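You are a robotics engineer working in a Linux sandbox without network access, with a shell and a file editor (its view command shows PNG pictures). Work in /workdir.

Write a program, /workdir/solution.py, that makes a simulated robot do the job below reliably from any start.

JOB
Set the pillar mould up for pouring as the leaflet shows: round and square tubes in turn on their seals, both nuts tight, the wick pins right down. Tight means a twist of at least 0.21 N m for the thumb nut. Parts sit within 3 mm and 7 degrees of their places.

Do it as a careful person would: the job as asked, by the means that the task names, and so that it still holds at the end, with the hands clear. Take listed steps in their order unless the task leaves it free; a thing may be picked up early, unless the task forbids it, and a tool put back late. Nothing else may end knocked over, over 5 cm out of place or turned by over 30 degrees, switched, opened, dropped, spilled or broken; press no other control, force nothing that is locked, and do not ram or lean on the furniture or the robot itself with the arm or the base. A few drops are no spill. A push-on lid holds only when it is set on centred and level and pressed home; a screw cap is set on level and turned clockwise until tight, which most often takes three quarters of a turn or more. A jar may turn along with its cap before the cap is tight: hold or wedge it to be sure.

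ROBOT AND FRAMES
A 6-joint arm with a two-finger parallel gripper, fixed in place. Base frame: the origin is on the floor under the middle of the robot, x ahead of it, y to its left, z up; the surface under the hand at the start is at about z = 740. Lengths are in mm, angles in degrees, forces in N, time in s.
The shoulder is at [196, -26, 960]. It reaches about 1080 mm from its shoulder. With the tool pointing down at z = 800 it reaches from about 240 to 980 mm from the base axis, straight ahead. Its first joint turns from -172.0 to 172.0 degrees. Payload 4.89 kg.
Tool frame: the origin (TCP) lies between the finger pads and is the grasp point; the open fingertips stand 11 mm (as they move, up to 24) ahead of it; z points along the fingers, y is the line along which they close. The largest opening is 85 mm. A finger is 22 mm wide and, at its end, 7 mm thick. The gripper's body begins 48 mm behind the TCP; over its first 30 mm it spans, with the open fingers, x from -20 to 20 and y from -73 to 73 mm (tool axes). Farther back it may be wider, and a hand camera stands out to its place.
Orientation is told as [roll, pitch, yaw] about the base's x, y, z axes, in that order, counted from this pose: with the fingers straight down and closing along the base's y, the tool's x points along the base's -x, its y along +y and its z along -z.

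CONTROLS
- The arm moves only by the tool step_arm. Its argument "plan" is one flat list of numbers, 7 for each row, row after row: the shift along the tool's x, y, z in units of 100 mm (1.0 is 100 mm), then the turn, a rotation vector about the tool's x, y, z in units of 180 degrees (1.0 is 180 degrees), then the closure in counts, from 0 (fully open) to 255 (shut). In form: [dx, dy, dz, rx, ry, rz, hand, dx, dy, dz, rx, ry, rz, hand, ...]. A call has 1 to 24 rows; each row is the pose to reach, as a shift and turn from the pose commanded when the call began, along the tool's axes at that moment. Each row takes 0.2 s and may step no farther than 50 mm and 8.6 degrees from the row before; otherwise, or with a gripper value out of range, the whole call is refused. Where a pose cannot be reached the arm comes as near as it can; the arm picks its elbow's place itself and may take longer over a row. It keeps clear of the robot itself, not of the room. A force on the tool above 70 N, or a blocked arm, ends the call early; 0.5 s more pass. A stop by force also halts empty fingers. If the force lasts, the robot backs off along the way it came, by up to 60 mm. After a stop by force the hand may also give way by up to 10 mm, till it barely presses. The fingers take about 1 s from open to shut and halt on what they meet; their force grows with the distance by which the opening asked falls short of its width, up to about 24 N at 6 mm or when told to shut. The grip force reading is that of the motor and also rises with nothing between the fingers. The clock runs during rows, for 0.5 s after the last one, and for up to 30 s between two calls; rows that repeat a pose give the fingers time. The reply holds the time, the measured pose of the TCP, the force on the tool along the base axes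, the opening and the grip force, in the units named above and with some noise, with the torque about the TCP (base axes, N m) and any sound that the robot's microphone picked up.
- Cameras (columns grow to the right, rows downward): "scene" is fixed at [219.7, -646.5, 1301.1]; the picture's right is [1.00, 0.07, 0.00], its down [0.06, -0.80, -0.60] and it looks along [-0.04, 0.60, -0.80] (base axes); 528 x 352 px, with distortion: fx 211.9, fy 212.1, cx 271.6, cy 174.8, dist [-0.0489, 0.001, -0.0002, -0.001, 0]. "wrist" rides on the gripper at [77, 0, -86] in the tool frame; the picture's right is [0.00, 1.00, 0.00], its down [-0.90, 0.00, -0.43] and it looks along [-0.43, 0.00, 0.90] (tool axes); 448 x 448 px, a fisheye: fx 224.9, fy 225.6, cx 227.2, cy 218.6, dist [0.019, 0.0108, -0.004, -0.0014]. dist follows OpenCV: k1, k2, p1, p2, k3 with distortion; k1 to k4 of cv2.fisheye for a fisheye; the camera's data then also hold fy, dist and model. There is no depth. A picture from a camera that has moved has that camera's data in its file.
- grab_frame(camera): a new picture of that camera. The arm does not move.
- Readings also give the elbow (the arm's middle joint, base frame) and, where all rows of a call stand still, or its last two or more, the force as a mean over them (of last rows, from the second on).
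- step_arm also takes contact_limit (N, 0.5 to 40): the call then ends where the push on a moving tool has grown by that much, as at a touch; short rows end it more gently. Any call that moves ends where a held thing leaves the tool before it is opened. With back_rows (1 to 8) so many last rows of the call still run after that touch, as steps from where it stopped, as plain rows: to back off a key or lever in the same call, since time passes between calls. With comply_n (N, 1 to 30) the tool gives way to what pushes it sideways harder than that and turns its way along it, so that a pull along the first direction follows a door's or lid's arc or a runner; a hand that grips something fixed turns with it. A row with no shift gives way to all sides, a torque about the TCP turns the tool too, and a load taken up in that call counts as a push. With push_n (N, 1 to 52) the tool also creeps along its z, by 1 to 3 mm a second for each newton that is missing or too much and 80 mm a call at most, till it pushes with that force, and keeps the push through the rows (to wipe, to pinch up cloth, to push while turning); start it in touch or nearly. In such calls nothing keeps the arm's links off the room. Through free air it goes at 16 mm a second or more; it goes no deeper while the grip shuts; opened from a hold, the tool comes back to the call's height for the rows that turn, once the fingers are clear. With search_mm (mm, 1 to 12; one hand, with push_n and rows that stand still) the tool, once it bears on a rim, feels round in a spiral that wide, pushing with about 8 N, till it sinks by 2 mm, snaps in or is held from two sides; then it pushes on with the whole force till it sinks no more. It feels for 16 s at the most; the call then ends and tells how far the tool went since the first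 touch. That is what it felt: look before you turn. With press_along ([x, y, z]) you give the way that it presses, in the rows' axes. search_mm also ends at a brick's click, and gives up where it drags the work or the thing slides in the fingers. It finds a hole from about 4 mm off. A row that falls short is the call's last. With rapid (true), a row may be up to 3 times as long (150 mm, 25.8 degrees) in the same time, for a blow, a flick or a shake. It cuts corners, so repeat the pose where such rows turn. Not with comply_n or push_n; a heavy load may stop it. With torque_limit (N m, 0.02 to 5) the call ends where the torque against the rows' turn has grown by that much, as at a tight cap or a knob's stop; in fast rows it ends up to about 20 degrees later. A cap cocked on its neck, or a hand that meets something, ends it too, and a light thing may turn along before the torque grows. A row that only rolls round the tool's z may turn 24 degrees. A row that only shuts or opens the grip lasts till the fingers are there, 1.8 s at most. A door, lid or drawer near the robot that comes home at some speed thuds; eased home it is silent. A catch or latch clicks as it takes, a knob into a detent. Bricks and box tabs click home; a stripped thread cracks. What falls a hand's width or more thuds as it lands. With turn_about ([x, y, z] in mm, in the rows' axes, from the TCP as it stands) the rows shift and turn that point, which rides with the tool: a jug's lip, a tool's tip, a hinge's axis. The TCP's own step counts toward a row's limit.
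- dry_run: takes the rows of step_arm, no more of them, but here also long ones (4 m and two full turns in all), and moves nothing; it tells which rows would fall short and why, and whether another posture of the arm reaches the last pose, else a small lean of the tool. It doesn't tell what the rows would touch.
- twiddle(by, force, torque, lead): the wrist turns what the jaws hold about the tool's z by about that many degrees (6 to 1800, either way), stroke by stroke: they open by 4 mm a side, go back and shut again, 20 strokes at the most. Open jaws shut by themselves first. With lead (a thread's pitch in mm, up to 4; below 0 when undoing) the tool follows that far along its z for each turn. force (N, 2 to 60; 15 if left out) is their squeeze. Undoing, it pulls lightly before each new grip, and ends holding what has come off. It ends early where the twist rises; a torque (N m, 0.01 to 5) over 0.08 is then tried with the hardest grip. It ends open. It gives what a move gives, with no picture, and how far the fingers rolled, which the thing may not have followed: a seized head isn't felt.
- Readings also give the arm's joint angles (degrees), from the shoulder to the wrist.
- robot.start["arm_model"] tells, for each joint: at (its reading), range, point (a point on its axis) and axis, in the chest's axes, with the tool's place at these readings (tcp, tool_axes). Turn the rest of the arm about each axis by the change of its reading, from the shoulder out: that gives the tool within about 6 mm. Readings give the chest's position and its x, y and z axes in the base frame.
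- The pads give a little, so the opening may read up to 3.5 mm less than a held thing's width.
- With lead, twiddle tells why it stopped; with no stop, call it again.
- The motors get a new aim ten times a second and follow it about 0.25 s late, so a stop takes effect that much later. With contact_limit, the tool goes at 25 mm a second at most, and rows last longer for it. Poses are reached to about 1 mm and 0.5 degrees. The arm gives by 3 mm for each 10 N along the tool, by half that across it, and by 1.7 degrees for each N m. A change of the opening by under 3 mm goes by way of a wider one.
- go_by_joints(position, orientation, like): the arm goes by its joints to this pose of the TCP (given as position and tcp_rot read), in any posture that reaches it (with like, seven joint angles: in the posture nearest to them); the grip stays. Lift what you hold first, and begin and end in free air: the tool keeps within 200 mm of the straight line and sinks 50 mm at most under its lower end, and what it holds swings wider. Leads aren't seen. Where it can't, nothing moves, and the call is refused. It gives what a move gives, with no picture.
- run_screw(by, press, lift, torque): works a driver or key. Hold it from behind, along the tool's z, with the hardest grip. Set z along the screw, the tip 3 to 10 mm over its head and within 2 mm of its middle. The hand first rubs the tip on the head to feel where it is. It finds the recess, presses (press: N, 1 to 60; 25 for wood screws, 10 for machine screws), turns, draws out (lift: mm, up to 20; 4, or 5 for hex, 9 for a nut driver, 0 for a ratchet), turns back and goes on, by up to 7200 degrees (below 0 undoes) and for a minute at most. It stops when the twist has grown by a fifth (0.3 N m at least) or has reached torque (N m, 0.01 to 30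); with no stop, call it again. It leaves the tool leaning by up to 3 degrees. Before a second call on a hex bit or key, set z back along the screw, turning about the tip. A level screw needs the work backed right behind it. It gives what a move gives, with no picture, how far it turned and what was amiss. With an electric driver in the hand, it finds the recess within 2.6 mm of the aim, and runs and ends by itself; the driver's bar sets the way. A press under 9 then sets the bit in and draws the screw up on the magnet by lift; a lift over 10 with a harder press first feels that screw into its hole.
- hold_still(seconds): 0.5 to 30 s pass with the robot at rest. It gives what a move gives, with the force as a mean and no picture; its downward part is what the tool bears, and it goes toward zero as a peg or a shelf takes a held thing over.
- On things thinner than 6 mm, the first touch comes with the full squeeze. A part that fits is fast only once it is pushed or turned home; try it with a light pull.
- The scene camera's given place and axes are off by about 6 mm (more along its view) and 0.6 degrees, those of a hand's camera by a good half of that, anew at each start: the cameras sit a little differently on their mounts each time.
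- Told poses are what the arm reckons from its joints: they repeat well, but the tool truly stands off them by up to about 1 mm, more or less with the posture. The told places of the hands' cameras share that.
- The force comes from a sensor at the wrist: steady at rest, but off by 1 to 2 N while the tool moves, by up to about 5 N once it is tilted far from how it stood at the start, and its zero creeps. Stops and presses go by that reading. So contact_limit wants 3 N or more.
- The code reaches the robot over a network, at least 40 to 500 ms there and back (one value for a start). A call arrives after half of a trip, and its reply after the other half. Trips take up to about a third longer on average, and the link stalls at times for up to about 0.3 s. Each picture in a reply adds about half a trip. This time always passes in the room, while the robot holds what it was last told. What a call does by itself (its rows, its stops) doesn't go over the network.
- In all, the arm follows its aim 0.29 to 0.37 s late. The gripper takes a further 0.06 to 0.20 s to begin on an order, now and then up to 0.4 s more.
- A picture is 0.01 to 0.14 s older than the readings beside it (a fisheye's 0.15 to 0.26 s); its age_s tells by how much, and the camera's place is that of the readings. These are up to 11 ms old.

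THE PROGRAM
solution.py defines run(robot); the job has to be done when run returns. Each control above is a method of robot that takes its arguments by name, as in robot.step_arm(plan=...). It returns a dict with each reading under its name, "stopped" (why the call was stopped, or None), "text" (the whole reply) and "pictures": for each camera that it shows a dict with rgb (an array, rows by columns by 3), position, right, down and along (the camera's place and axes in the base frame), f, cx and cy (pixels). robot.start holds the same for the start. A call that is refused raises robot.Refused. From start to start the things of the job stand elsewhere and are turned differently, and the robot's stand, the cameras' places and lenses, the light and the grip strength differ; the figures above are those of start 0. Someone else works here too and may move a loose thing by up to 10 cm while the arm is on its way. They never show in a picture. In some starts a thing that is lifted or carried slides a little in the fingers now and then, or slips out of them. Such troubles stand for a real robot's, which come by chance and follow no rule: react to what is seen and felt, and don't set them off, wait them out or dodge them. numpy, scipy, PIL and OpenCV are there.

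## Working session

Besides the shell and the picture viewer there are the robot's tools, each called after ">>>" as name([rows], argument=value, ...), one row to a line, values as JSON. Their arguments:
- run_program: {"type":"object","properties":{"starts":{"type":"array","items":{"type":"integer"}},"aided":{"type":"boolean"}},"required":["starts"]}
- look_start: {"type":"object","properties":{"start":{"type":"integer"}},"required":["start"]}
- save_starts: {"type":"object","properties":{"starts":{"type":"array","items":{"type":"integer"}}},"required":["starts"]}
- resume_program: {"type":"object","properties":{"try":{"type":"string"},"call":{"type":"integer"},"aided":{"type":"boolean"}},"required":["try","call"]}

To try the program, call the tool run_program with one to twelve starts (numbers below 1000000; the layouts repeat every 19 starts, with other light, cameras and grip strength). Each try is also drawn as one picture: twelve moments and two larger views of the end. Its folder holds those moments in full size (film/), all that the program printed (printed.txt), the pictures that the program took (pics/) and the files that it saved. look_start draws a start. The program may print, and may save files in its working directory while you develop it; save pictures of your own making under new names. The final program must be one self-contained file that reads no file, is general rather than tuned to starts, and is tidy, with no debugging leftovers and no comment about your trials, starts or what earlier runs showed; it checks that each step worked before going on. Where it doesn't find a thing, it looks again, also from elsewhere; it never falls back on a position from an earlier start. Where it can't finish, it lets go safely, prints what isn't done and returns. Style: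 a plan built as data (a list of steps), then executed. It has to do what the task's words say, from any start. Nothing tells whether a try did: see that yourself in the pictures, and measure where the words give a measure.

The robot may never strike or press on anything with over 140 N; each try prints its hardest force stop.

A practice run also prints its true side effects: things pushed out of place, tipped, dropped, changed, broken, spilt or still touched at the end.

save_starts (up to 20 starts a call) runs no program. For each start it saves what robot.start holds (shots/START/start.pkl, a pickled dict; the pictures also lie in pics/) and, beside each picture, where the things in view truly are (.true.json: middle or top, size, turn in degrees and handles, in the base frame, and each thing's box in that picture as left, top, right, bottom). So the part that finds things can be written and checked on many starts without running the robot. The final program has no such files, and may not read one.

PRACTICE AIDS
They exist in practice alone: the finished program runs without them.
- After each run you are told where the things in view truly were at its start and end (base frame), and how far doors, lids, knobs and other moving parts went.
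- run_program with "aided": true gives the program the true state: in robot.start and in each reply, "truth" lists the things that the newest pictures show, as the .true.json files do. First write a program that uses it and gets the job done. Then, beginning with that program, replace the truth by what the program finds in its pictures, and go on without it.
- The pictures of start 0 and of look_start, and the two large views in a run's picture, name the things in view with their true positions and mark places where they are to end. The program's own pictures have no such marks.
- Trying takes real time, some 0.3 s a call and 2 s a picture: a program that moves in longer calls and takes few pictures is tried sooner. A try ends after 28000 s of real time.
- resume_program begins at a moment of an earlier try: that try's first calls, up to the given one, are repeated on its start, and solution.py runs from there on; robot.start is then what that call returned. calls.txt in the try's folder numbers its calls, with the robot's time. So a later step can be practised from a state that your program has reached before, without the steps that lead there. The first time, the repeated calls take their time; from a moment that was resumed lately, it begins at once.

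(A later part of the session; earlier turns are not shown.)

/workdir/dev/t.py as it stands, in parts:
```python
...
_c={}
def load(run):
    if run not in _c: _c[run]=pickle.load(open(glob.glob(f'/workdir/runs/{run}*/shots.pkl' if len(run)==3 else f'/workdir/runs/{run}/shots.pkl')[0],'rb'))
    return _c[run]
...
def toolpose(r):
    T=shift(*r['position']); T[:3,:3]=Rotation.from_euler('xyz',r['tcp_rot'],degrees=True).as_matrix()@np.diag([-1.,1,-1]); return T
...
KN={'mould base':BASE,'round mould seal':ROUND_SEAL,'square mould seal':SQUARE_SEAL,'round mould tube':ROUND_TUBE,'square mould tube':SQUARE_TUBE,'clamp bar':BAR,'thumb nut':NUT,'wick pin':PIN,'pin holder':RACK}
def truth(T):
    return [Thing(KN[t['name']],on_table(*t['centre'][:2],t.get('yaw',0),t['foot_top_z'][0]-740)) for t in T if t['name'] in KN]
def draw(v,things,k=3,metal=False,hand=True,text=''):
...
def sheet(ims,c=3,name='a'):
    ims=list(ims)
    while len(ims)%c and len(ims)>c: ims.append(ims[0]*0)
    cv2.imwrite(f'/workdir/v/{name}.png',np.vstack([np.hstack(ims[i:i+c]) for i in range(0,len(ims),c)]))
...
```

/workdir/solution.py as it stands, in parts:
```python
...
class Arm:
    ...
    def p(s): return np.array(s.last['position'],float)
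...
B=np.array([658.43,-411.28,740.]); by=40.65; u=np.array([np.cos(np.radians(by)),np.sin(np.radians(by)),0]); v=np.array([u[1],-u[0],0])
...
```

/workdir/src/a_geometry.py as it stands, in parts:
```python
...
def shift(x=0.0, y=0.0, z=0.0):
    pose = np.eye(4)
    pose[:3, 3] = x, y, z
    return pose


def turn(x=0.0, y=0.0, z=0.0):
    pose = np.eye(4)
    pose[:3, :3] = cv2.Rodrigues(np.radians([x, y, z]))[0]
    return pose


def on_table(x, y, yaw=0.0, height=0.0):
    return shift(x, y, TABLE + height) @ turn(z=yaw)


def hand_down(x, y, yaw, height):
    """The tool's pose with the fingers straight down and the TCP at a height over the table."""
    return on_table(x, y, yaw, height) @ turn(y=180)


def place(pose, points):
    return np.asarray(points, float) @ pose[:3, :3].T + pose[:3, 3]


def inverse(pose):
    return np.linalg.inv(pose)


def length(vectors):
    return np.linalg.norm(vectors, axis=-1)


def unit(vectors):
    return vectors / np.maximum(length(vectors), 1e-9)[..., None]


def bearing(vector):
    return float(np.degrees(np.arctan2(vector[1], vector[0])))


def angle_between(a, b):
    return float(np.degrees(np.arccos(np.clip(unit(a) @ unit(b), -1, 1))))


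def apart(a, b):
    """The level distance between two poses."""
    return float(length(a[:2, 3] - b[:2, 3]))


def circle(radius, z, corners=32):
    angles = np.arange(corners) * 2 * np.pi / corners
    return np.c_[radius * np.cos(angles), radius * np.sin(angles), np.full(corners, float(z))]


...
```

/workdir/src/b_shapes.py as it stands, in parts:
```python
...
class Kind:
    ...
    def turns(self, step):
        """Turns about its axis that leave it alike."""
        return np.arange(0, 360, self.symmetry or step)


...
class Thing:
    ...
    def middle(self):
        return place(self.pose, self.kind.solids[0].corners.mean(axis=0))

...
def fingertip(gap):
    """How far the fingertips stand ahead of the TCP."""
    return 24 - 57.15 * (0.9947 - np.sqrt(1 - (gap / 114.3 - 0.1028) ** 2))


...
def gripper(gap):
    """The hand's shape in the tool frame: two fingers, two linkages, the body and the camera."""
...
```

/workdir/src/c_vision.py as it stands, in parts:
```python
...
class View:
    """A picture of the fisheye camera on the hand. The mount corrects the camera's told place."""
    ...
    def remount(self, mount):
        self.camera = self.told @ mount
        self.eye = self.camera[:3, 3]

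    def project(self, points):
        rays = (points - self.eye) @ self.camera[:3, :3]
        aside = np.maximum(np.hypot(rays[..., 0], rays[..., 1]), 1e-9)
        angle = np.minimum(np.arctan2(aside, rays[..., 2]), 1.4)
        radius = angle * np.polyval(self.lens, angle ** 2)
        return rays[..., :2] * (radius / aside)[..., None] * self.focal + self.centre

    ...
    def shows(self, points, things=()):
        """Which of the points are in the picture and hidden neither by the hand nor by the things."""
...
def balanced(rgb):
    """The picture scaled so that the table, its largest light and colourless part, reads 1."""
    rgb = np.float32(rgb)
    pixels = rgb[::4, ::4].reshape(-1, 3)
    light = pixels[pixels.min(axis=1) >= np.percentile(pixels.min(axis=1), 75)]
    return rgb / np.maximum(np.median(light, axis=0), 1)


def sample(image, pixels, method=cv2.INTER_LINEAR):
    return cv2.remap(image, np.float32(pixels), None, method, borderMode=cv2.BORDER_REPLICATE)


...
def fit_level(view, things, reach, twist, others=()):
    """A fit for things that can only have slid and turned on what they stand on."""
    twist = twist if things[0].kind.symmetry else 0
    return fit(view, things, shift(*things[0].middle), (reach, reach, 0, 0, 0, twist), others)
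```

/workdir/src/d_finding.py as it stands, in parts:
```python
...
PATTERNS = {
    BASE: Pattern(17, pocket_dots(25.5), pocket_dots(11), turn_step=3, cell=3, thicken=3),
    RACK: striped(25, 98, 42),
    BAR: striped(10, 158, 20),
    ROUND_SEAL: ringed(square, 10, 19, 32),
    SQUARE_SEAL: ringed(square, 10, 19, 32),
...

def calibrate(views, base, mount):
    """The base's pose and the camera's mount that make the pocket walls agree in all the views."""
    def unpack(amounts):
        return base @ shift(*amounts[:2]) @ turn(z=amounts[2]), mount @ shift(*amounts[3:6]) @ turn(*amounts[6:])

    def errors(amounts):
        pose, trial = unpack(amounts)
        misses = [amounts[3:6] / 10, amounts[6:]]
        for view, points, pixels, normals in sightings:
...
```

View /workdir/v/a.png

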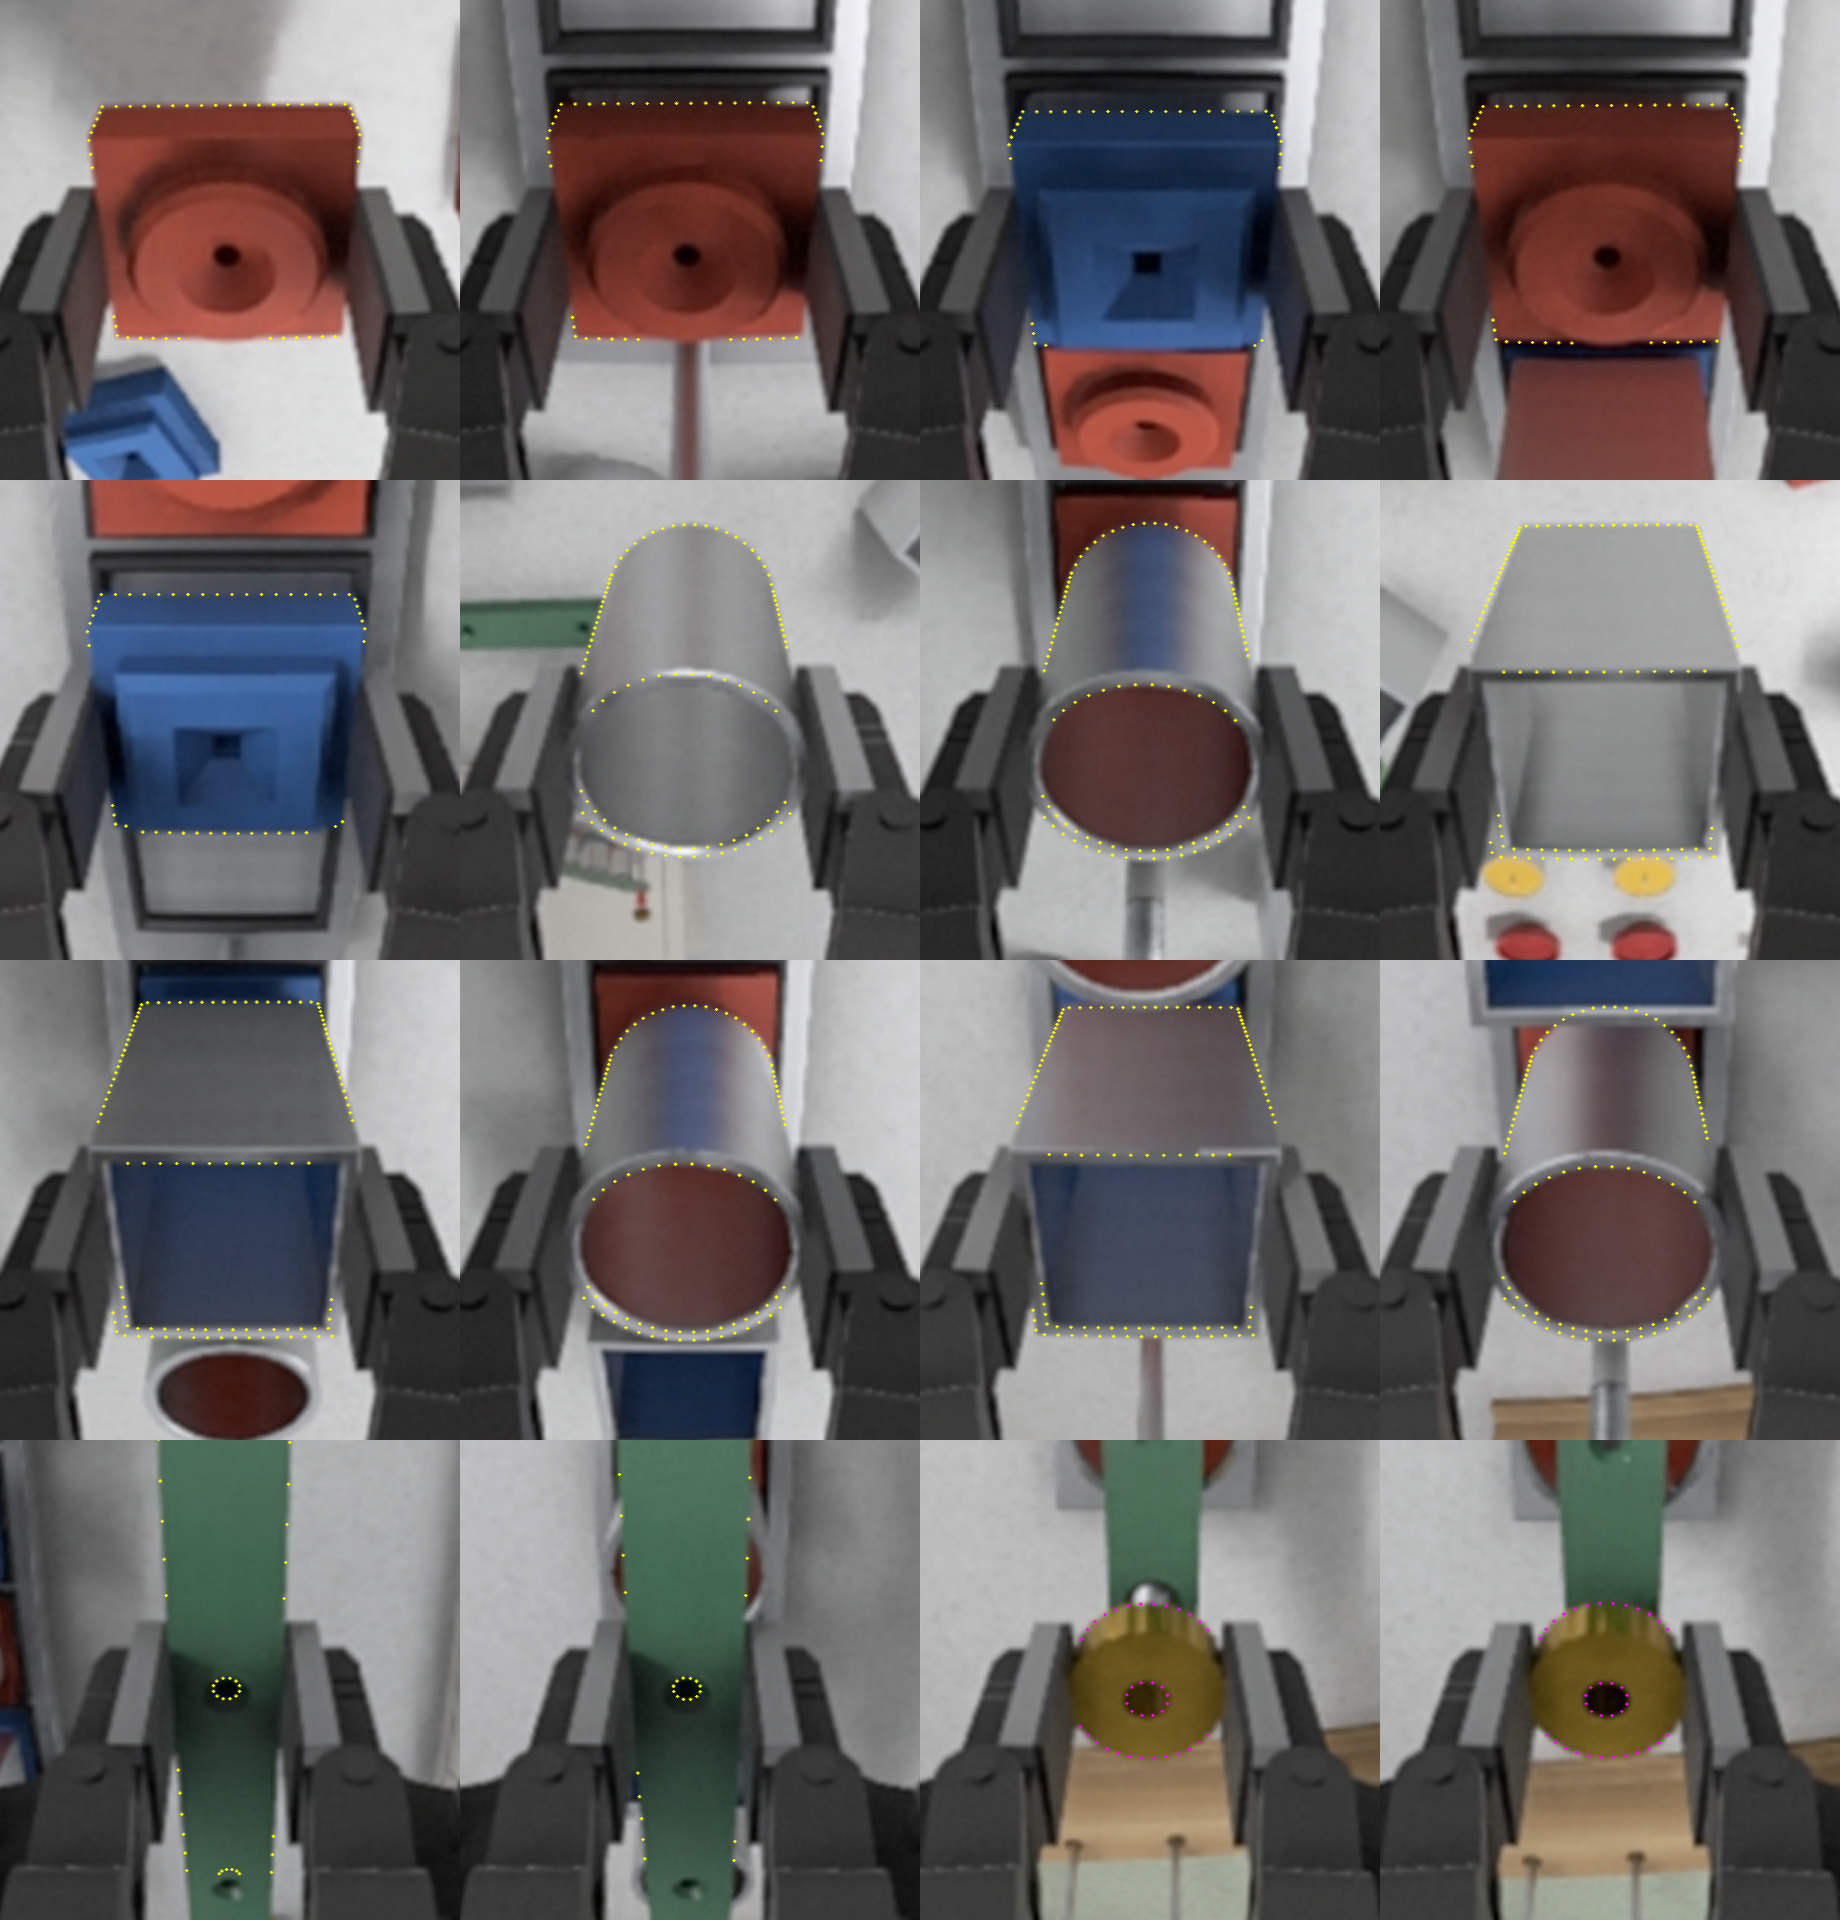

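```bash
cd /workdir && python3 - <<'EOF'
s=open('src/d_finding.py').read()
a=s.index("def calibrate")
s=s[:a]+'''def looks_right(view, thing):
    """Tells nuts and tubes from other things of their size and shade."""
    points = np.vstack([PATTERNS[thing.kind].strong, circle(1.5, 0, 4)]) + thing.kind.height * UP
    colours = sample(view.rgb, view.project(place(thing.pose, points))[None])[0]
    if thing.kind is NUT:
        return colours[-4:, 0].min() < 0.65 * np.median(colours[:-4, 0])
    if thing.kind.shade == "metal":
        return np.percentile(np.ptp(colours, axis=1), 75) < 0.08 and np.median(colours) < 0.62
    return True


def detect(view, kinds, around, radius, others):
    """The things of some kinds that stand upright on the table."""
    found = []
    for kind in kinds:
        long = kind.symmetry == 180
        for pose in spot(view, kind, around, radius, 2 if long else 14):
            if kind.shade == "metal" and not looks_right(view, Thing(kind, pose)):
                continue
            match = fit_level(view, [Thing(kind, pose)], *((16, 4) if long else (7, 15)), others)
            thing = Thing(kind, match.pose)
            if match.quality > (0.8 if long else 0.66) and match.seen > 0.7 and looks_right(view, thing):
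                found.append((match.quality, thing))
    things = []
    for _, thing in sorted(found, key=lambda pair: -pair[0]):
        if not any(same_place(thing, other) for other in things):
            things.append(thing)
    return things


def same_place(a, b):
    return (a.kind is b.kind and a.kind.symmetry == 180) or (a.kind.shade == b.kind.shade and apart(a.pose, b.pose) < 25)


def leaning_pin(view, pose):
    """A fit for a pin, which leans a little in its hole."""
    return fit(view, [Thing(PIN, pose)], pose @ shift(z=17), (0, 0, 0, 3, 3, 0))


def seal_cluster(pictures):
    """Roughly where red and blue things lie near each other on the table, or None."""
    axis = np.arange(-1100, 1100, 8.0)
    plane = np.stack(np.meshgrid(axis, axis, TABLE + 10), -1)[:, :, 0]
    heat = np.zeros(plane.shape[:2])
    for picture in pictures.values():
        rays = (plane - picture["position"]) @ np.c_[picture["right"], picture["down"], picture["along"]]
        angle = np.minimum(np.arctan2(length(rays[..., :2]), rays[..., 2]), 1.5)
        radius = angle if picture.get("model") == "fisheye" else np.tan(angle)
        pixels = unit(rays[..., :2]) * radius[..., None] * picture["f"] + [picture["cx"], picture["cy"]]
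        colours = cv2.split(cv2.remap(balanced(picture["rgb"]), np.float32(pixels), None, cv2.INTER_LINEAR))
        red, blue = (ndimage.gaussian_filter(1.0 * (SHADES[name](*colours) > 0.22), 12) for name in ("red", "blue"))
        heat += np.sqrt(red * blue) * (length(plane[..., :2]) > 300)
    return plane.reshape(-1, 3)[heat.argmax()] if heat.max() > 0.003 else None


'''+s[a:]
open('src/d_finding.py','w').write(s)
EOF
cat > src/e_arm.py <<'EOF'
# ---------------------------------------------------------------- the arm

class Setback(Exception):
    """A step didn't go as it should."""


def posture(position, ahead):
    """The tool's pose with the last joint at zero, and how much farther the arm could stretch."""
    wrist = position - 242 * ahead - [60, 0, 960]
    swing = np.arctan2(wrist[1], wrist[0]) - np.arcsin(134 / max(length(wrist[:2]), 135))
    outward, sideways = np.array([np.cos(swing), np.sin(swing), 0]), np.array([-np.sin(swing), np.cos(swing), 0])
    x = unit(np.cross(sideways, ahead))
    pose = shift(*position)
    pose[:3, :3] = np.c_[x, np.cross(ahead, x), ahead]
    return pose, 806 - length(wrist + 100 * x - 134 * sideways - 10 * outward)


def spare_reach(pose):
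    return posture(pose[:3, 3], pose[:3, 2])[1]


def wrist_roll(pose):
    """The angle of the last joint."""
    return bearing((inverse(posture(pose[:3, 3], pose[:3, 2])[0]) @ pose)[:3, 0])


def rotation_vector(pose):
    return Rotation.from_matrix(pose[:3, :3]).as_rotvec(degrees=True)


class Arm:
    """Moves the tool to poses in the base frame. The aim is the pose that the robot was last told."""
    ROLL_LIMIT = 165

    def __init__(self, robot):
        self.robot = robot
        self.reply = robot.start
        self.aim = self.pose
        self.aim_known = False
        self.opening = self.gap

    @property
    def pose(self):
        roll, pitch, yaw = self.reply["tcp_rot"]
        return shift(*self.reply["position"]) @ turn(z=yaw) @ turn(y=pitch) @ turn(x=roll) @ turn(y=180)

    @property
    def gap(self):
        return self.reply["finger_gap"]

    @property
    def twist(self):
        """The torque against a clockwise turn, as seen from above."""
        return self.reply["ft_torque"][2]

    def follow(self, poses, **options):
        """Goes through the poses, one a row. Tells whether it got to the end."""
        closure = np.clip(round((85.2 - self.opening) / 0.3325), 0, 255)
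        for first in range(0, len(poses), 24):
            batch = poses[first:first + 24]
            steps = [inverse(self.aim) @ pose for pose in batch]
            rows = [[*step[:3, 3] / 100, *rotation_vector(step) / 180, closure] for step in steps]
            self.reply = self.robot.step_arm(plan=np.ravel(rows).tolist(), **options)
            self.aim = batch[-1]
            if self.reply["stopped"] or "push_n" in options or length(self.pose[:3, 3] - self.aim[:3, 3]) > 6:
                self.aim, self.aim_known = self.pose, False
                return False
        return True

    def path(self, goal, stride):
        """Poses on a straight line, along which the last joint stays within its range."""
        start, rolls = self.aim, (wrist_roll(self.aim), wrist_roll(goal))
        count = max(1, int(np.ceil(length(goal[:3, 3] - start[:3, 3]) / stride)))
        while True:
            poses = []
            for share in np.arange(1, count + 1) / count:
                ahead, position = (start + share * (goal - start))[:3, 2:].T
                poses.append(posture(position, unit(ahead))[0] @ turn(z=np.interp(share, (0, 1), rolls)))
            sharpest = max(length(rotation_vector(inverse(a) @ b)) for a, b in zip([start] + poses, poses))
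            if sharpest < 8.4:
                return poses
            count = max(count + 1, int(count * sharpest / 8.4))

    def move(self, goal, stride=45, settle=False):
        if not self.follow(self.path(goal, stride) + [goal] * settle):
            raise Setback(self.reply["stopped"] or "the arm fell short of its goal")

    def feel_to(self, goal, stride, force):
        """Moves till it touches something. Tells whether the way was free."""
        return self.follow(self.path(goal, stride), contact_limit=force)

    def rise(self, by, **options):
        self.move(shift(z=by) @ self.aim, **options)

    def roll(self, by, stride=24, sink=0.0, **options):
        count = max(1, int(np.ceil(abs(by) / stride)))
        return self.follow([self.aim @ shift(z=sink * k / count) @ turn(z=by * k / count)
                            for k in range(1, count + 1)], **options)

    def press_down(self, force, **options):
        self.follow([self.aim] * 3, push_n=force, press_along=(-UP @ self.aim[:3, :3]).tolist(), **options)

    def set_fingers(self, opening):
        self.opening = opening
        self.follow([self.aim])

    def fix_aim(self):
        """After a stop the aim is known only roughly; telling it anew, in free air, makes it exact."""
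        if not self.aim_known:
            angles = Rotation.from_matrix((self.aim @ turn(y=180))[:3, :3]).as_euler("xyz", degrees=True)
            self.reply = self.robot.go_by_joints(position=self.aim[:3, 3].tolist(), orientation=angles.tolist(),
                                                 like=self.reply["joint angles"])
            self.aim_known = True


EOF
cat > src/f_grasp.py <<'EOF'
# ---------------------------------------------------------------- choosing how to hold things

TRAVEL_HEIGHT = 135     # over the table; all that stands on it is lower


@dataclass
class Grasp:
    thing: Thing
    pose: np.ndarray
    opening: int
    merit: float


def clearance(pose, gap, obstacles):
    """The room between the hand and some points; the body also keeps well above small things on the table."""
    hand = gripper(gap)
    near = place(inverse(pose), obstacles[length(obstacles - pose[:3, 3]) < 210])
    room = min(place(pose, solid.corners)[:, 2].min() for solid in hand.solids[2:] + hand.others) - TABLE - 25
    return min([room] + [solid.distance(near).min() for solid in hand.solids + hand.others if len(near)])


def aloft(pose, held=None):
    """The pose above this one at which the hand and what it holds can travel, drawn in if out of reach."""
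    points = gripper(20).skin if held is None else np.vstack([gripper(20).skin, held.skin])
    pose = shift(z=TABLE + TRAVEL_HEIGHT - place(pose, points)[:, 2].min()) @ pose
    return within_reach(pose)


def within_reach(pose):
    while spare_reach(pose) < 0:
        pose = shift(*-2 * unit(pose[:2, 3])) @ pose
    return pose


def workable(pose, lift):
    """Whether the arm can take the pose and rise from it."""
    return (min(spare_reach(pose), spare_reach(shift(z=lift) @ pose)) > 0
            and abs(wrist_roll(pose)) < Arm.ROLL_LIMIT)


def grasp_pose(thing, yaw, lean):
    """The fingers close along a level line, and the hand leans about that line."""
    kind = thing.kind
    corner = 11 * (np.cos(np.radians(lean)) + abs(np.sin(np.radians(lean))))
    pads = max(kind.tips + 11, min(kind.tips, 4) + corner)
    return thing.pose @ turn(z=yaw) @ shift(z=pads) @ turn(y=180 + lean) @ shift(z=11 - fingertip(kind.width))


def best_grasp(thing, obstacles, hand):
    """The most upright grasp with room for the hand, or None."""
    best = None
    for lean in (0, 10, -10, 20, -20, 30, -30, 38, -38, 46, -46, 54, -54):
        for yaw, (spare, cost) in itertools.product(thing.kind.turns(15), ((16, 0), (8, 3))):
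            pose = grasp_pose(thing, yaw, lean)
            camera_outward = unit(pose[:2, 3]) @ pose[:2, 0]
            cost += 0.3 * abs(lean) + 0.01 * abs(wrist_roll(pose) - wrist_roll(hand)) + 4 * max(camera_outward, 0)
            if (best and 8 - cost <= best.merit) or not workable(pose, 45):
                continue
            opening = round(thing.kind.width + spare)
            room = min(clearance(pose, opening, obstacles), 8)
            if room > 1 and (not best or room - cost > best.merit):
                best = Grasp(thing, pose, opening, room - cost)
    return best


EOF
cat > src/g_job.py <<'EOF'
# ---------------------------------------------------------------- the job

@dataclass(frozen=True)
class Seat:
    """A part's place on the mould base."""
    kind: Kind
    along: float
    height: float
    entry: float    # the height at which the part meets what guides it

    @property
    def pose(self):
        return shift(self.along, 0, self.height)

    def __str__(self):
        return f"the {self.kind.name} {self.along:+.0f} mm from the middle"


class Bench:
    """The robot at the table, with what it knows of the things there."""

    def __init__(self, robot):
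        self.robot = robot
        self.arm = Arm(robot)
        self.mount = np.eye(4)
        self.base = None
        self.fitted = {}        # seat: its part's pose on the base
        self.loose = []
        self.held = None        # with its pose in the tool frame
        self.emptied = []       # where things were picked up

    @property
    def mould(self):
        return [Thing(BASE, self.base)] + [Thing(seat.kind, self.base @ pose) for seat, pose in self.fitted.items()]

    def in_hand(self):
        return [Thing(self.held.kind, self.arm.pose @ self.held.pose)] if self.held else []

    def obstacles(self, but=None):
        return np.vstack([thing.skin for thing in self.mould + self.loose if thing is not but])

    def look(self):
        picture = self.robot.grab_frame(camera="wrist")["pictures"]["wrist"]
        return View(picture, Thing(gripper(round(self.arm.gap)), self.arm.pose), self.mount)

    def lift_clear(self):
        clear = aloft(self.arm.aim, self.held)
        if clear[2, 3] > self.arm.aim[2, 3] + 3:
            self.arm.move(clear, stride=35)
        self.arm.fix_aim()

    def travel(self, goal, opening=None):
        """Goes to a pose at or above the travel height, and comes to rest there."""
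        self.lift_clear()
        if opening is not None:
            self.arm.opening = opening
        self.arm.move(goal, stride=35 if self.held else 48, settle=True)

    def look_from(self, point, yaw, height, opening):
        self.travel(within_reach(hand_down(*point[:2], yaw, height)), opening)
        return self.look()

    def find_base(self):
        """Looks round till the empty base is in full view."""
        hint = seal_cluster(self.robot.start["pictures"])
        hint = self.arm.aim[:3, 3] if hint is None else hint
        distance = np.clip(length(hint[:2]) + 100, 550, 720)
        for swing in (0, -30, 30, -60, 60, -90, 90):
            point = place(turn(z=bearing(hint) + swing), [distance, 0, 0])
            for _ in range(2):
                view = self.look_from(point, bearing(point), 340, 0)
                fits = [fit_level(view, [Thing(BASE, pose)], 10, 4) for pose in spot(view, BASE, view.eye, 480, 3)]
                best = max(fits, key=lambda match: match.quality * match.seen, default=None)
                if not best or best.quality < 0.6:
                    break
                if best.quality * best.seen > 0.87:
                    return best.pose
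                point = best.pose[:3, 3]
        raise Setback("the mould base is nowhere to be seen")

    def measure_base(self):
        """Finds the base and, from views all round it, its exact pose and the camera's mount."""
        base = self.find_base()
        if base[:2, 1] @ base[:2, 3] > 0:
            base = base @ turn(z=180)
        facing = bearing(-base[:3, 1])
        views = [self.look_from(place(base, [along, aside, 0]), facing, 175, 85)
                 for along, aside in ((-130, -20), (130, -20), (0, -100))]
        self.travel(hand_down(*base[:2, 3], facing - 90, 160))
        for yaw in (facing - 90, facing, facing + 90):
            self.arm.move(hand_down(*base[:2, 3], yaw, 88), settle=True)
            views.append(self.look())
        self.base, self.mount, _ = calibrate(views, base, np.eye(4))
        for view in views:
            view.remount(self.mount)
            match = fit_level(view, self.mould, 3, 1)
            if match.quality < 0.6 or apart(match.pose, self.base) > 1.2:
                self.base, self.mount = None, np.eye(4)
                raise Setback("the views of the mould base disagree")

    def observe(self, view):
        """Brings the list of loose things up to date."""
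        others = self.mould + self.in_hand()
        things = [thing for thing in detect(view, LOOSE_KINDS, view.eye, view.eye[2] - TABLE, others)
                  if angle_between(view.eye - thing.middle, UP) < 50 and apart(thing.pose, self.base) < 520]
        for old in self.loose:
            if old.kind is not PIN and not any(same_place(old, thing) for thing in things):
                match = fit_level(view, [old], 4, 4, others + things)
                if match.quality > 0.5 or match.seen < 0.5 or angle_between(view.eye - old.middle, UP) > 50:
                    things.append(old)
        for rack in [thing for thing in things if thing.kind is RACK]:
            for hole in RACK_HOLES:
                pin = Thing(PIN, rack.pose @ shift(hole, 0, 6.5))
                match = leaning_pin(view, pin.pose)
                plain = match.seen > 0.6 and angle_between(view.eye - pin.middle, UP) < 50
                plain = plain and view.shows(pin.middle[None], others)[0]
                if match.quality > 0.55 if plain else any(same_place(pin, old) for old in self.loose):
                    things.append(pin)
        self.loose = things

    def survey(self, wanted=None):
        """Looks over the table from high up, and then from lower down till a thing of the wanted kind is seen."""
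        high = [(along, aside, 300) for along, aside in ((-200, -40), (0, 20), (230, -130))]
        low = [(along, aside, 200) for aside in (130, -60, -230) for along in (-300, -100, 100, 300)]
        for index, (along, aside, height) in enumerate(high + low):
            if index >= len(high) and (wanted is None or any(thing.kind is wanted for thing in self.loose)):
                break
            point = place(self.base, [along, aside, 0])
            self.observe(self.look_from(point, bearing(point), height, 0))

    def track_mould(self, view):
        """Follows the mould if it has been nudged."""
        match = fit(view, self.mould, self.base, (8, 8, 0, 0, 0, 2), self.in_hand() + self.loose)
        if match.quality < 0.4:
            raise Setback("the mould is not where it was")
        below = place(inverse(self.base), view.eye)
        if length(place(match.pose, below) - view.eye) > 1.2:
            self.base = match.pose

    def choose(self, kind, near=None):
        things = [thing for thing in self.loose if thing.kind is kind and (not near or same_place(thing, near))]
        grasps = [best_grasp(thing, self.obstacles(but=thing), self.arm.aim) for thing in things]
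        return max(filter(None, grasps), default=None,
                   key=lambda grasp: grasp.merit - apart(grasp.thing.pose, self.base) / 50)

    def approach(self, kind, near=None):
        """Hovers over a thing of a kind, and gives a grasp that a fresh picture bears out."""
        grasp = self.choose(kind, near)
        for _ in range(6):
            if not grasp:
                self.survey(kind)
                grasp = self.choose(kind)
            if not grasp:
                break
            self.travel(aloft(grasp.pose), grasp.opening)
            self.observe(self.look())
            planned, grasp = grasp, self.choose(kind, grasp.thing) or self.choose(kind)
            if grasp and apart(grasp.thing.pose, planned.thing.pose) < 12:
                return grasp
        raise Setback(f"no {kind.name} is to be seen where the hand can take it")

    def pick(self, kind, near=None):
        arm, grasp = self.arm, self.approach(kind, near)
        thing = grasp.thing
        self.travel(aloft(grasp.pose), grasp.opening)
        arm.move(shift(z=kind.height - kind.tips + 12) @ grasp.pose, stride=25)
        if not arm.feel_to(grasp.pose, 4, 7):
            raise Setback(f"the fingers met something on their way to the {kind.name}")
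        view = self.look()
        match = leaning_pin(view, thing.pose) if kind is PIN else fit_level(view, [thing], 6, 8)
        if match.quality < 0.45 or apart(match.pose, thing.pose) > 3.5:
            self.loose.remove(thing)
            raise Setback(f"the {kind.name} is not between the fingers")
        planned, seen = inverse(grasp.pose) @ thing.pose, inverse(arm.pose) @ match.pose
        arm.set_fingers(0)
        self.loose.remove(thing)
        if abs(arm.gap - kind.width) > 4:
            raise Setback(f"the fingers did not close on the {kind.name}")
        squeezed = turn(y=bearing(seen[[2, 0], 2]) - bearing(planned[[2, 0], 2])) @ planned
        squeezed[:3, 3] = seen[:3, 3] * [1, 0, 1]
        self.held = Thing(kind, squeezed)
        self.emptied.append(thing.pose[:2, 3])
        arm.rise(45, stride=15)

    def check_hold(self, view):
        """Measures how the held thing sits in the fingers, taking the simplest account that fits."""
        thing, = self.in_hand()
        pads = self.arm.pose @ shift(z=fingertip(thing.kind.width) - 8)
        twist = 1.5 if thing.kind.symmetry else 0
        fits = []
        for spans in ((0, 1.5, 0, 0, 0, 0), (0, 1.5, 14, 0, 0, 0), (7, 0, 12, 0, 14, 0)):
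            rough = fit(view, [thing], pads, spans, metal=True)
            fits.append(fit(view, [Thing(thing.kind, rough.pose)], pads, (0, 1.5, 0, 0, 0, twist), metal=True))
        best = max(match.quality for match in fits)
        if best < 0.45:
            raise Setback(f"the {thing.kind.name} is askew in the fingers")
        match = next(match for match in fits if match.quality > 0.8 * best)
        self.held.pose = inverse(self.arm.pose) @ match.pose

    def let_go(self):
        """Takes the load off the arm, opens, and rises clear of the thing."""
        kind = self.held.kind
        self.arm.set_fingers(kind.width + 12)
        self.held = None
        self.arm.rise(kind.height - kind.tips + 15, stride=15, settle=True)

    def free_spot(self):
        """The tool's pose for standing the held thing on a clear part of the table."""
        kind, obstacles = self.held.kind, self.obstacles()
        corners = [*self.emptied, *place(self.base, [[x, 0, 0] for x in STUDS])[:, :2]]
        spots = [(a + b) / 2 for a, b in itertools.combinations_with_replacement(corners, 2)]
        spots.sort(key=lambda spot: length(spot - self.arm.aim[:2, 3]) / 30
                   - min(length(obstacles[:, :2] - spot).min(), 80))
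        for spot in spots:
            if spare_reach(hand_down(*spot, 0, 200)) < 20:
                continue
            poses = [on_table(*spot, yaw) @ inverse(self.held.pose) for yaw in range(0, 360, 10)]
            for pose in sorted(poses, key=lambda pose: length(rotation_vector(inverse(self.arm.aim) @ pose)))[:12]:
                around = place(inverse(pose @ self.held.pose), obstacles)
                if (workable(pose, 45) and kind.solids[0].distance(around).min() > 8
                        and clearance(pose, round(kind.width + 12), obstacles) > 1):
                    return pose
        raise Setback(f"there is no room to put the {kind.name} down")

    def set_down(self):
        for _ in range(3):
            pose = self.free_spot()
            self.travel(aloft(pose, self.held))
            self.observe(self.look())
            if apart(self.free_spot(), pose) < 20:
                break
        self.arm.move(shift(z=25) @ pose, stride=25)
        self.arm.feel_to(shift(z=-2) @ pose, 2, 4)
        thing, = self.in_hand()
        thing.pose = on_table(*thing.pose[:2, 3], bearing(thing.pose[:3, 0]))
        self.loose.append(thing)
        self.let_go()
        return thing

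    def tool_at(self, seat, turned):
        """The tool's pose with the held part in its seat."""
        support = self.fitted[BAR_SEAT] @ inverse(BAR_SEAT.pose) if seat.kind is PIN else np.eye(4)
        return self.base @ support @ seat.pose @ turn(z=turned) @ inverse(self.held.pose)

    def way_round(self, seat):
        """How to turn the held part so that the fingers close across the mould and the hand has room."""
        across = 90 - bearing(inverse(self.held.pose)[:3, 1])
        obstacles = self.obstacles()
        obstacles = obstacles[obstacles[:, 2] > TABLE + 20]
        choices = []
        for turned in (across, across + 180):
            pose = self.tool_at(seat, turned)
            if workable(pose, seat.entry - seat.height + 10) and clearance(pose, round(seat.kind.width + 12), obstacles) > 1:
                camera_outward = np.sign(seat.along) * (pose[:3, 0] @ self.base[:3, 0])
                choices.append((200 * camera_outward + abs(wrist_roll(pose) - wrist_roll(self.arm.aim)), turned))
        if not choices:
            raise Setback(f"the hand has no room to fit {seat}")
        return min(choices)[1]

    def insert(self, seat):
        arm, turned = self.arm, self.way_round(seat)
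        depth = seat.entry - seat.height
        self.travel(aloft(self.tool_at(seat, turned), self.held))
        view = self.look()
        self.check_hold(view)
        self.track_mould(view)
        for _ in range(3):
            arm.move(shift(z=depth + 8) @ self.tool_at(seat, turned), stride=25, settle=True)
            arm.fix_aim()
            self.check_hold(self.look())
            goal = self.tool_at(seat, turned)
            arm.move(shift(z=depth + 3) @ goal)
            arm.feel_to(shift(z=-2) @ goal, 3 if seat.kind is PIN else 1.5, 6)
            if arm.pose[2, 3] > goal[2, 3] + 1.8:
                arm.press_down(10, search_mm=3)
            if arm.pose[2, 3] < goal[2, 3] + 1.8:
                return self.let_go()
            arm.rise(goal[2, 3] + depth + 8 - arm.aim[2, 3], stride=10)
        raise Setback(f"{seat} will not go home")

    def sits(self, seat, view):
        """Whether the view shows the part in its seat. If so, it is noted as fitted."""
        thing = Thing(seat.kind, self.base @ seat.pose)
        match = fit_level(view, [thing], 3, 3, self.mould)
        if match.quality > 0.5 and apart(match.pose, thing.pose) < 2.5:
            self.fitted[seat] = inverse(self.base) @ match.pose
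        return seat in self.fitted

    def install(self, seat):
        self.pick(seat.kind)
        if seat.kind is not PIN and angle_between(self.held.pose[:3, 2], -UP) > 15:
            self.pick(seat.kind, near=self.set_down())
        self.insert(seat)
        if not self.sits(seat, self.look()):
            raise Setback(f"{seat} is not to be seen in its seat")

    def straddle_nut(self, seat, roll):
        """Brings the open fingers down round a nut on its stud, with the last joint at an angle."""
        position = place(self.base @ self.fitted[seat], [0, 0, NUT.tips + fingertip(NUT.width)])
        pose = posture(position, -UP)[0] @ turn(z=roll)
        self.travel(aloft(pose), NUT.width + 10)
        if not self.arm.feel_to(pose, 5, 7):
            raise Setback(f"the fingers met something on their way to {seat}")

    def run_down(self, seat):
        """Spins a nut down its stud till it meets the bar."""
        arm, stroke = self.arm, 312
        self.straddle_nut(seat, -stroke / 2)
        for _ in range(12):
            arm.set_fingers(NUT.width - 2.8)
            sink = min(THREAD_PITCH * stroke / 360, self.fitted[seat][2, 3] - NUT_HOME)
            free = arm.roll(stroke, sink=sink, torque_limit=0.1)
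            arm.set_fingers(NUT.width + 9)
            self.fitted[seat][2, 3] -= sink
            if not free:
                self.fitted[seat][2, 3] = NUT_HOME
                return
            arm.roll(-stroke)
        raise Setback(f"{seat} does not come down")

    def tighten(self, seat):
        arm = self.arm
        self.straddle_nut(seat, -120)
        idle = arm.twist
        arm.set_fingers(0)
        while wrist_roll(arm.aim) < 140 and arm.twist - idle < NUT_TWIST:
            arm.roll(12, stride=3)
        twist = arm.twist - idle
        arm.set_fingers(NUT.width + 9)
        if twist < NUT_TWIST:
            raise Setback(f"{seat} is not tight yet")

    def stand_clear(self):
        """Puts down what the hand holds, opens it and lifts it clear of everything."""
        if self.held and abs(self.arm.gap - self.held.kind.width) < 5:
            self.set_down()
        self.held = None
        if self.arm.gap > self.arm.opening + 1:
            self.arm.set_fingers(self.arm.gap + 10)
        self.lift_clear()


THREAD_PITCH = 1.25
NUT_HOME = 106.0
NUT_TWIST = 0.28
LOOSE_KINDS = (ROUND_SEAL, SQUARE_SEAL, ROUND_TUBE, SQUARE_TUBE, BAR, NUT, RACK)
SEAL_SEATS = [Seat(kind, x, 14, 19) for kind, x in zip(itertools.cycle((ROUND_SEAL, SQUARE_SEAL)), POCKETS)]
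TUBE_SEATS = [Seat(kind, x, 27, 35) for kind, x in zip(itertools.cycle((ROUND_TUBE, SQUARE_TUBE)), POCKETS)]
BAR_SEAT = Seat(BAR, 0, 92, 120)
NUT_SEATS = [Seat(NUT, x, 113, 120) for x in STUDS]
PIN_SEATS = [Seat(PIN, x, 21, 106) for x in POCKETS]

PLAN = [
    ("find the mould base", Bench.measure_base),
    ("find the parts", Bench.survey),
    *[(f"fit {seat}", Bench.install, seat) for seat in [*SEAL_SEATS, *TUBE_SEATS, BAR_SEAT]],
    *[(f"{verb} {seat}", action, seat) for seat in NUT_SEATS
      for verb, action in (("fit", Bench.install), ("run down", Bench.run_down))],
    *[(f"tighten {seat}", Bench.tighten, seat) for seat in NUT_SEATS[::-1] * 2],
    *[(f"fit {seat}", Bench.install, seat) for seat in PIN_SEATS],
    ("take the hand away", Bench.stand_clear),
]
TRIES = 5


def run(robot):
    bench = Bench(robot)
    for index, (name, action, *arguments) in enumerate(PLAN):
        for _ in range(TRIES):
            try:
                action(bench, *arguments)
                break
            except Setback as setback:
                print(f"{name}: {setback}")
                bench.stand_clear()
        else:
            print("Not done:", "; ".join(step[0] for step in PLAN[index:]))
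            return
    print("The mould is set up.")
EOF
cat > src/z_dev.py <<'EOF'


# ================= dev only
import pickle, time, traceback, sys, base64
_L = open('log.txt', 'w'); _V = []; _B = [None]; _T0 = time.time()
np.set_printoptions(suppress=True, linewidth=200, precision=1)
def log(*a):
    b = _B[0]; print('%6.1f' % (b.arm.reply['time_s'] if b else 0), *a, file=_L); _L.flush()
def xyw(T): return np.array([T[0, 3], T[1, 3], T[2, 3] - 740, bearing(T[:3, 0])])
def hp(H): return np.r_[H[:3, 3], bearing(-H[[2, 0], 2]), (bearing(H[:3, 0]) + 7.5) % 15 - 7.5]
class _Rob:
    def __init__(s, r): s._r = r; s.start = r.start; s.Refused = r.Refused; s.n = 0; s.truth = None
    def __getattr__(s, k):
        f = getattr(s._r, k)
        def g(**kw):
            s.n += 1; r = f(**kw)
            if k == 'grab_frame': s.pic = r['pictures'].get('wrist'); s.truth = r.get('truth')
            else:
                ex = ' | '.join(l for l in r['text'].split('\n') if l.split(':')[0] not in ('time_s', 'position', 'tcp_rot', 'wrist_force', 'ft_torque', 'finger_gap', 'grasp_force', 'joint angles', 'elbow', "joints allow a turn about the tool's z of", 'chest position', 'chest axes', 'mean force'))
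                o = {a: b for a, b in kw.items() if a in ('contact_limit', 'push_n', 'search_mm', 'torque_limit', 'comply_n')}
                if o or ex or abs(r['ft_torque'][2]) > .08 or length(np.array(r['wrist_force'])) > 9:
                    log('    #%d' % s.n, o, r['position'], 'F', r['wrist_force'], 'T', r['ft_torque'], 'gap', r['finger_gap'], 'j6', r['joint angles'][-1], ex[:230])
            return r
        return g
def _wrap(cls, name, after=None, before=None):
    f = getattr(cls, name)
    def g(self, *a, **k):
        if before: before(self, *a, **k)
        r = f(self, *a, **k)
        if after: after(self, r, *a, **k)
        return r
    setattr(cls, name, g)
def _look(b, v):
    v.i = len(_V); p = dict(b.robot.pic); p['rgb'] = cv2.imencode('.png', p['rgb'])[1]
    rec = dict(pic=p, hand=b.arm.pose, gap=b.arm.gap, mount=b.mount, truth=b.robot.truth, state=_state(b), call=b.robot.n, by=sys._getframe(2).f_code.co_name)
    _V.append(1)
    with open('views.pkl', 'ab') as f: pickle.dump(rec, f)
def _state(b):
    return pickle.loads(pickle.dumps(dict(mount=b.mount, base=b.base, fitted=[(s.kind.name, s.along, p) for s, p in b.fitted.items()], loose=[(t.kind.name, t.pose) for t in b.loose], held=b.held and (b.held.kind.name, b.held.pose), emptied=b.emptied, opening=b.arm.opening)))
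_wrap(Bench, 'look', _look)
_fit0 = fit; _Q = []
def fit(*a, **k):
    r = _fit0(*a, **k); _Q.append(r); del _Q[:-8]; return r
def _q(*i): return ' '.join('%.2f/%.2f' % (_Q[j].quality, _Q[j].seen) for j in i)
def _tr(b, kind, pose):
    c = place(pose, [0, 0, kind.height / 2]); T = [t for t in b.robot.truth or [] if t['name'].split()[-1] == kind.name.split()[-1] and 'centre' in t]
    if not T: return ''
    t = min(T, key=lambda t: length(t['centre'] - c)); return 'true-est %s tilt %s' % (t['centre'] - c, t.get('tilt')) if length(t['centre'] - c) < 30 else ''
def _init(b, r, robot):
    _B[0] = b
    if RESUME:
        s = pickle.loads(base64.b64decode(RESUME)); K = {k.name: k for k in (*LOOSE_KINDS, PIN)}
        b.mount, b.base, b.emptied, b.arm.opening = s['mount'], s['base'], s['emptied'], s['opening']
        b.fitted = {next(x for x in [*SEAL_SEATS, *TUBE_SEATS, BAR_SEAT, *NUT_SEATS, *PIN_SEATS] if x.kind.name == n and x.along == a): p for n, a, p in s['fitted']}
        b.loose = [Thing(K[n], p) for n, p in s['loose']]; b.held = s['held'] and Thing(K[s['held'][0]], s['held'][1])
_wrap(Bench, '__init__', _init)
_wrap(Bench, 'observe', lambda b, r, v: log('  v%d observe' % v.i, ' '.join(str(sum(t.kind is k for t in b.loose)) for k in (*LOOSE_KINDS, PIN))))
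_wrap(Bench, 'approach', lambda b, g, *a, **k: log('  grasp', g.thing.kind.name, xyw(g.thing.pose), 'lean %.0f roll %.0f open %d merit %.1f' % (angle_between(g.pose[:3, 2], -UP), wrist_roll(g.pose), g.opening, g.merit), _tr(b, g.thing.kind, g.thing.pose)))
_wrap(Bench, 'pick', lambda b, r, *a, **k: log('  v%d picked' % (len(_V) - 1), hp(b.held.pose), _q(-1), 'gap', b.arm.gap))
_wrap(Bench, 'check_hold', lambda b, r, v: log('  v%d hold  ' % v.i, hp(b.held.pose), _q(-5, -3, -1), 'free', hp(inverse(b.arm.pose) @ _Q[-1].pose), _tr(b, b.held.kind, b.in_hand()[0].pose)))
_wrap(Bench, 'track_mould', lambda b, r, v: log('  v%d mould' % v.i, xyw(inverse(b._b0) @ _Q[-1].pose) + [0, 0, 740, 0], _q(-1), 'MOVED' if b.base is not b._b0 else ''), lambda b, v: setattr(b, '_b0', b.base))
_wrap(Bench, 'sits', lambda b, r, s, v: log('  v%d sits' % v.i, r, xyw(inverse(b.base @ s.pose) @ _Q[-1].pose) + [0, 0, 740, 0], _q(-1), _tr(b, s.kind, b.base @ s.pose)))
_wrap(Bench, 'let_go', None, lambda b: log('  let go at', (inverse(b.base) @ b.in_hand()[0].pose)[:3, 3]))
def _step(i, name, f):
    def g(b, *a):
        log('STEP', i, name, 'call', b.robot.n, 'real %.0f' % (time.time() - _T0))
        with open('states.pkl', 'ab') as o: pickle.dump((i, b.robot.n, _state(b)), o)
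        try: r = f(b, *a)
        except Setback as e: log('SETBACK', str(e)[:150], 'v%d' % (len(_V) - 1), _q(-1) if _Q else '', b.arm.reply['position']); raise
        if i == 0: log('  base', np.round(xyw(b.base), 2).tolist(), b.mount[:3, 3], np.round(rotation_vector(b.mount), 2).tolist())
        return r
    return g
PLAN = [(n, _step(i, n, f), *a) for i, (n, f, *a) in enumerate(PLAN) if i in STEPS]
_run = run
def run(robot):
    r = _Rob(robot)
    if 'position' not in r.start: r.start = r.hold_still(seconds=.5)
    try: (globals().get('experiment') or _run)(r)
    except Exception: print(traceback.format_exc()[-900:])
    print('sim %.0f real %.0f calls %d views %d' % (_B[0].arm.reply['time_s'], time.time() - _T0, r.n, len(_V)))
EOF
cat > dev/build.py <<'EOF'
"""build.py final | [steps=EXPR] [resume=RUN:STEP] [view=RUN:I] [extra=FILE] [tries=N]"""
import sys,glob,pickle,base64
o=dict(a.split('=',1) for a in sys.argv[1:] if '=' in a)
s=''.join(open(f).read() for f in sorted(glob.glob('/workdir/src/[a-y]_*.py')))
def recs(f):
    f=open(f,'rb')
    while True:
        try: yield pickle.load(f)
        except EOFError: return
if 'final' not in sys.argv:
    R=None; steps=o.get('steps','range(99)')
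    if 'resume' in o:
        run,k=o['resume'].split(':'); i,n,st=[r for r in recs(glob.glob(f'/workdir/runs/{run}*/states.pkl')[0]) if r[0]==int(k)][int(o.get('nth',0))]
        R=base64.b64encode(pickle.dumps(st)).decode(); print('resume at call',n); steps=o.get('steps',f'range({k},99)')
    if 'view' in o:
        run,k=o['view'].split(':'); r=list(recs(glob.glob(f'/workdir/runs/{run}*/views.pkl')[0]))[int(k)]
        R=base64.b64encode(pickle.dumps(r['state'])).decode(); print('resume at call',r['call'])
    s+=f'\n\nRESUME={R!r}\nSTEPS={steps}\n'+(f"TRIES={o['tries']}\n" if 'tries' in o else '')+open('/workdir/src/z_dev.py').read()
    if 'extra' in o: s+=open(o['extra']).read()
compile(s,'solution.py','exec'); open('/workdir/solution.py','w').write(s); print(s.count('\n'),'lines')
EOF
cat >> dev/t.py <<'EOF'
def recs(f):
    f=open(f,'rb')
    while True:
        try: yield pickle.load(f)
        except EOFError: return
KK={k.name:k for k in KN.values()}
def views(run):
    if run not in _c: _c[run]=list(recs(glob.glob(f'/workdir/runs/{run}'+('*' if len(run)==3 else '')+'/views.pkl')[0]))
    return _c[run]
class FakeArm: pass
def V(run,i):
    r=views(run)[i]; p=dict(r['pic']); p['rgb']=cv2.imdecode(p['rgb'],1)
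    v=View(p,Thing(gripper(round(r['gap'])),r['hand']),r['mount']); v.truth=r['truth']; v.raw=p['rgb']; v.by=r['by']; s=r['state']
    b=Bench.__new__(Bench); b.arm=FakeArm(); b.arm.pose=b.arm.aim=r['hand']; b.arm.gap=r['gap']
    b.mount,b.base,b.emptied=s['mount'],s['base'],list(s['emptied'])
    b.fitted={next(x for x in [*SEAL_SEATS,*TUBE_SEATS,BAR_SEAT,*NUT_SEATS,*PIN_SEATS] if x.kind.name==n and x.along==a):p for n,a,p in s['fitted']}
    b.loose=[Thing(KK[n],p) for n,p in s['loose']]; b.held=s['held'] and Thing(KK[s['held'][0]],s['held'][1]); v.b=b
    return v
EOF
cat > dev/sv.py <<'EOF'
"""sv.py RUN scale i j k ... : logged views with the believed things drawn (prefix r = raw)"""
exec(open('/workdir/dev/t.py').read())
k=float(sys.argv[2]); ims=[]
for a in sys.argv[3:]:
    v=V(sys.argv[1],int(a.lstrip('r'))); b=v.b
    ims.append(draw(v,[] if a[0]=='r' or b.base is None else b.mould+b.loose+b.in_hand(),k,hand=False,text=a+' '+v.by)[:int(370*k)])
sheet(ims,max(1,int(1900//(448*k))))
EOF
cat > /tmp/e6.py <<'EOF'
exec(open('/workdir/dev/t.py').read())
import json
for i in range(19):
    d=pickle.load(open(f'/workdir/shots/{i}/start.pkl','rb')); T=[]
    for f in glob.glob(f'/workdir/shots/{i}/pics/*.true.json'):
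        t=json.load(open(f)); t=t if isinstance(t,list) else t['things']
        for x in truth(t):
            if not any(o.kind is x.kind and apart(o.pose,x.pose)<5 for o in T): T.append(x)
    h=seal_cluster(d['pictures']); B=[t for t in T if t.kind is BASE]
    out=[]; t0=time.time()
    for t in T:
        if t.kind.width:
            g=best_grasp(t,np.vstack([o.skin for o in T if o is not t]),toolpose(d))
            if not g or g.merit<3: out.append(t.kind.name[:1]+t.kind.name.split()[1]+(' NONE' if not g else ' %.0f/%.0f'%(angle_between(g.pose[:3,2],-UP),g.merit)))
    print(i,h if h is None else h[:2],B and B[0].pose[:2,3],len(T),'%.1f'%(wrist_roll(toolpose(d))-d['joint angles'][-1]),out,'%.1fs'%(time.time()-t0))
EOF
python3 /tmp/e6.py; python3 dev/build.py tries=2
```

```text
0 [ 420. -300.] [ 482. -385.] 16 -0.0 [] 1.1s
1 [ 644. -260.] [ 658. -412.] 16 0.0 [] 1.1s
2 [ 660. -204.] [ 722. -310.] 16 -0.1 ['rtube 20/2', 'stube 38/-4'] 1.1s
3 [ 444. -444.] [ 639. -459.] 16 0.0 ['stube 30/-2'] 1.1s
4 [ 484. -308.] [ 593. -398.] 16 0.0 [] 1.1s
5 [ 460. -212.] [ 537. -330.] 16 -0.1 [] 1.1s
6 [ 580. -292.] [ 635. -437.] 16 -0.0 ['stube 38/-3'] 1.1s
7 [ 588. -260.] [ 652. -367.] 16 0.0 ['stube 30/-5'] 1.1s
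8 [ 564. -260.] [ 661. -379.] 16 0.0 ['stube 20/1'] 1.1s
9 [ 548. -260.] [ 667. -351.] 16 -0.1 [] 1.1s
10 [ 644. -276.] [ 694. -455.] 16 -0.0 ['stube 30/-6'] 1.1s
11 [ 588. -268.] [ 751. -345.] 16 -0.0 ['stube 54/-11'] 1.1s
12 [ 444. -372.] [ 600. -450.] 16 0.0 [] 1.1s
13 [ 372. -252.] [ 490. -365.] 16 0.0 [] 1.1s
14 [ 428. -204.] [ 477. -338.] 16 0.0 [] 1.1s
15 [ 596. -228.] [ 664. -372.] 16 0.0 [] 1.1s
16 [ 540. -268.] [ 633. -372.] 15 0.0 [] 0.8s
17 [ 460. -460.] [ 615. -518.] 16 -0.0 [] 0.9s
18 [ 572. -180.] [ 688. -285.] 16 -0.0 [] 1.1s
1235 lines
```

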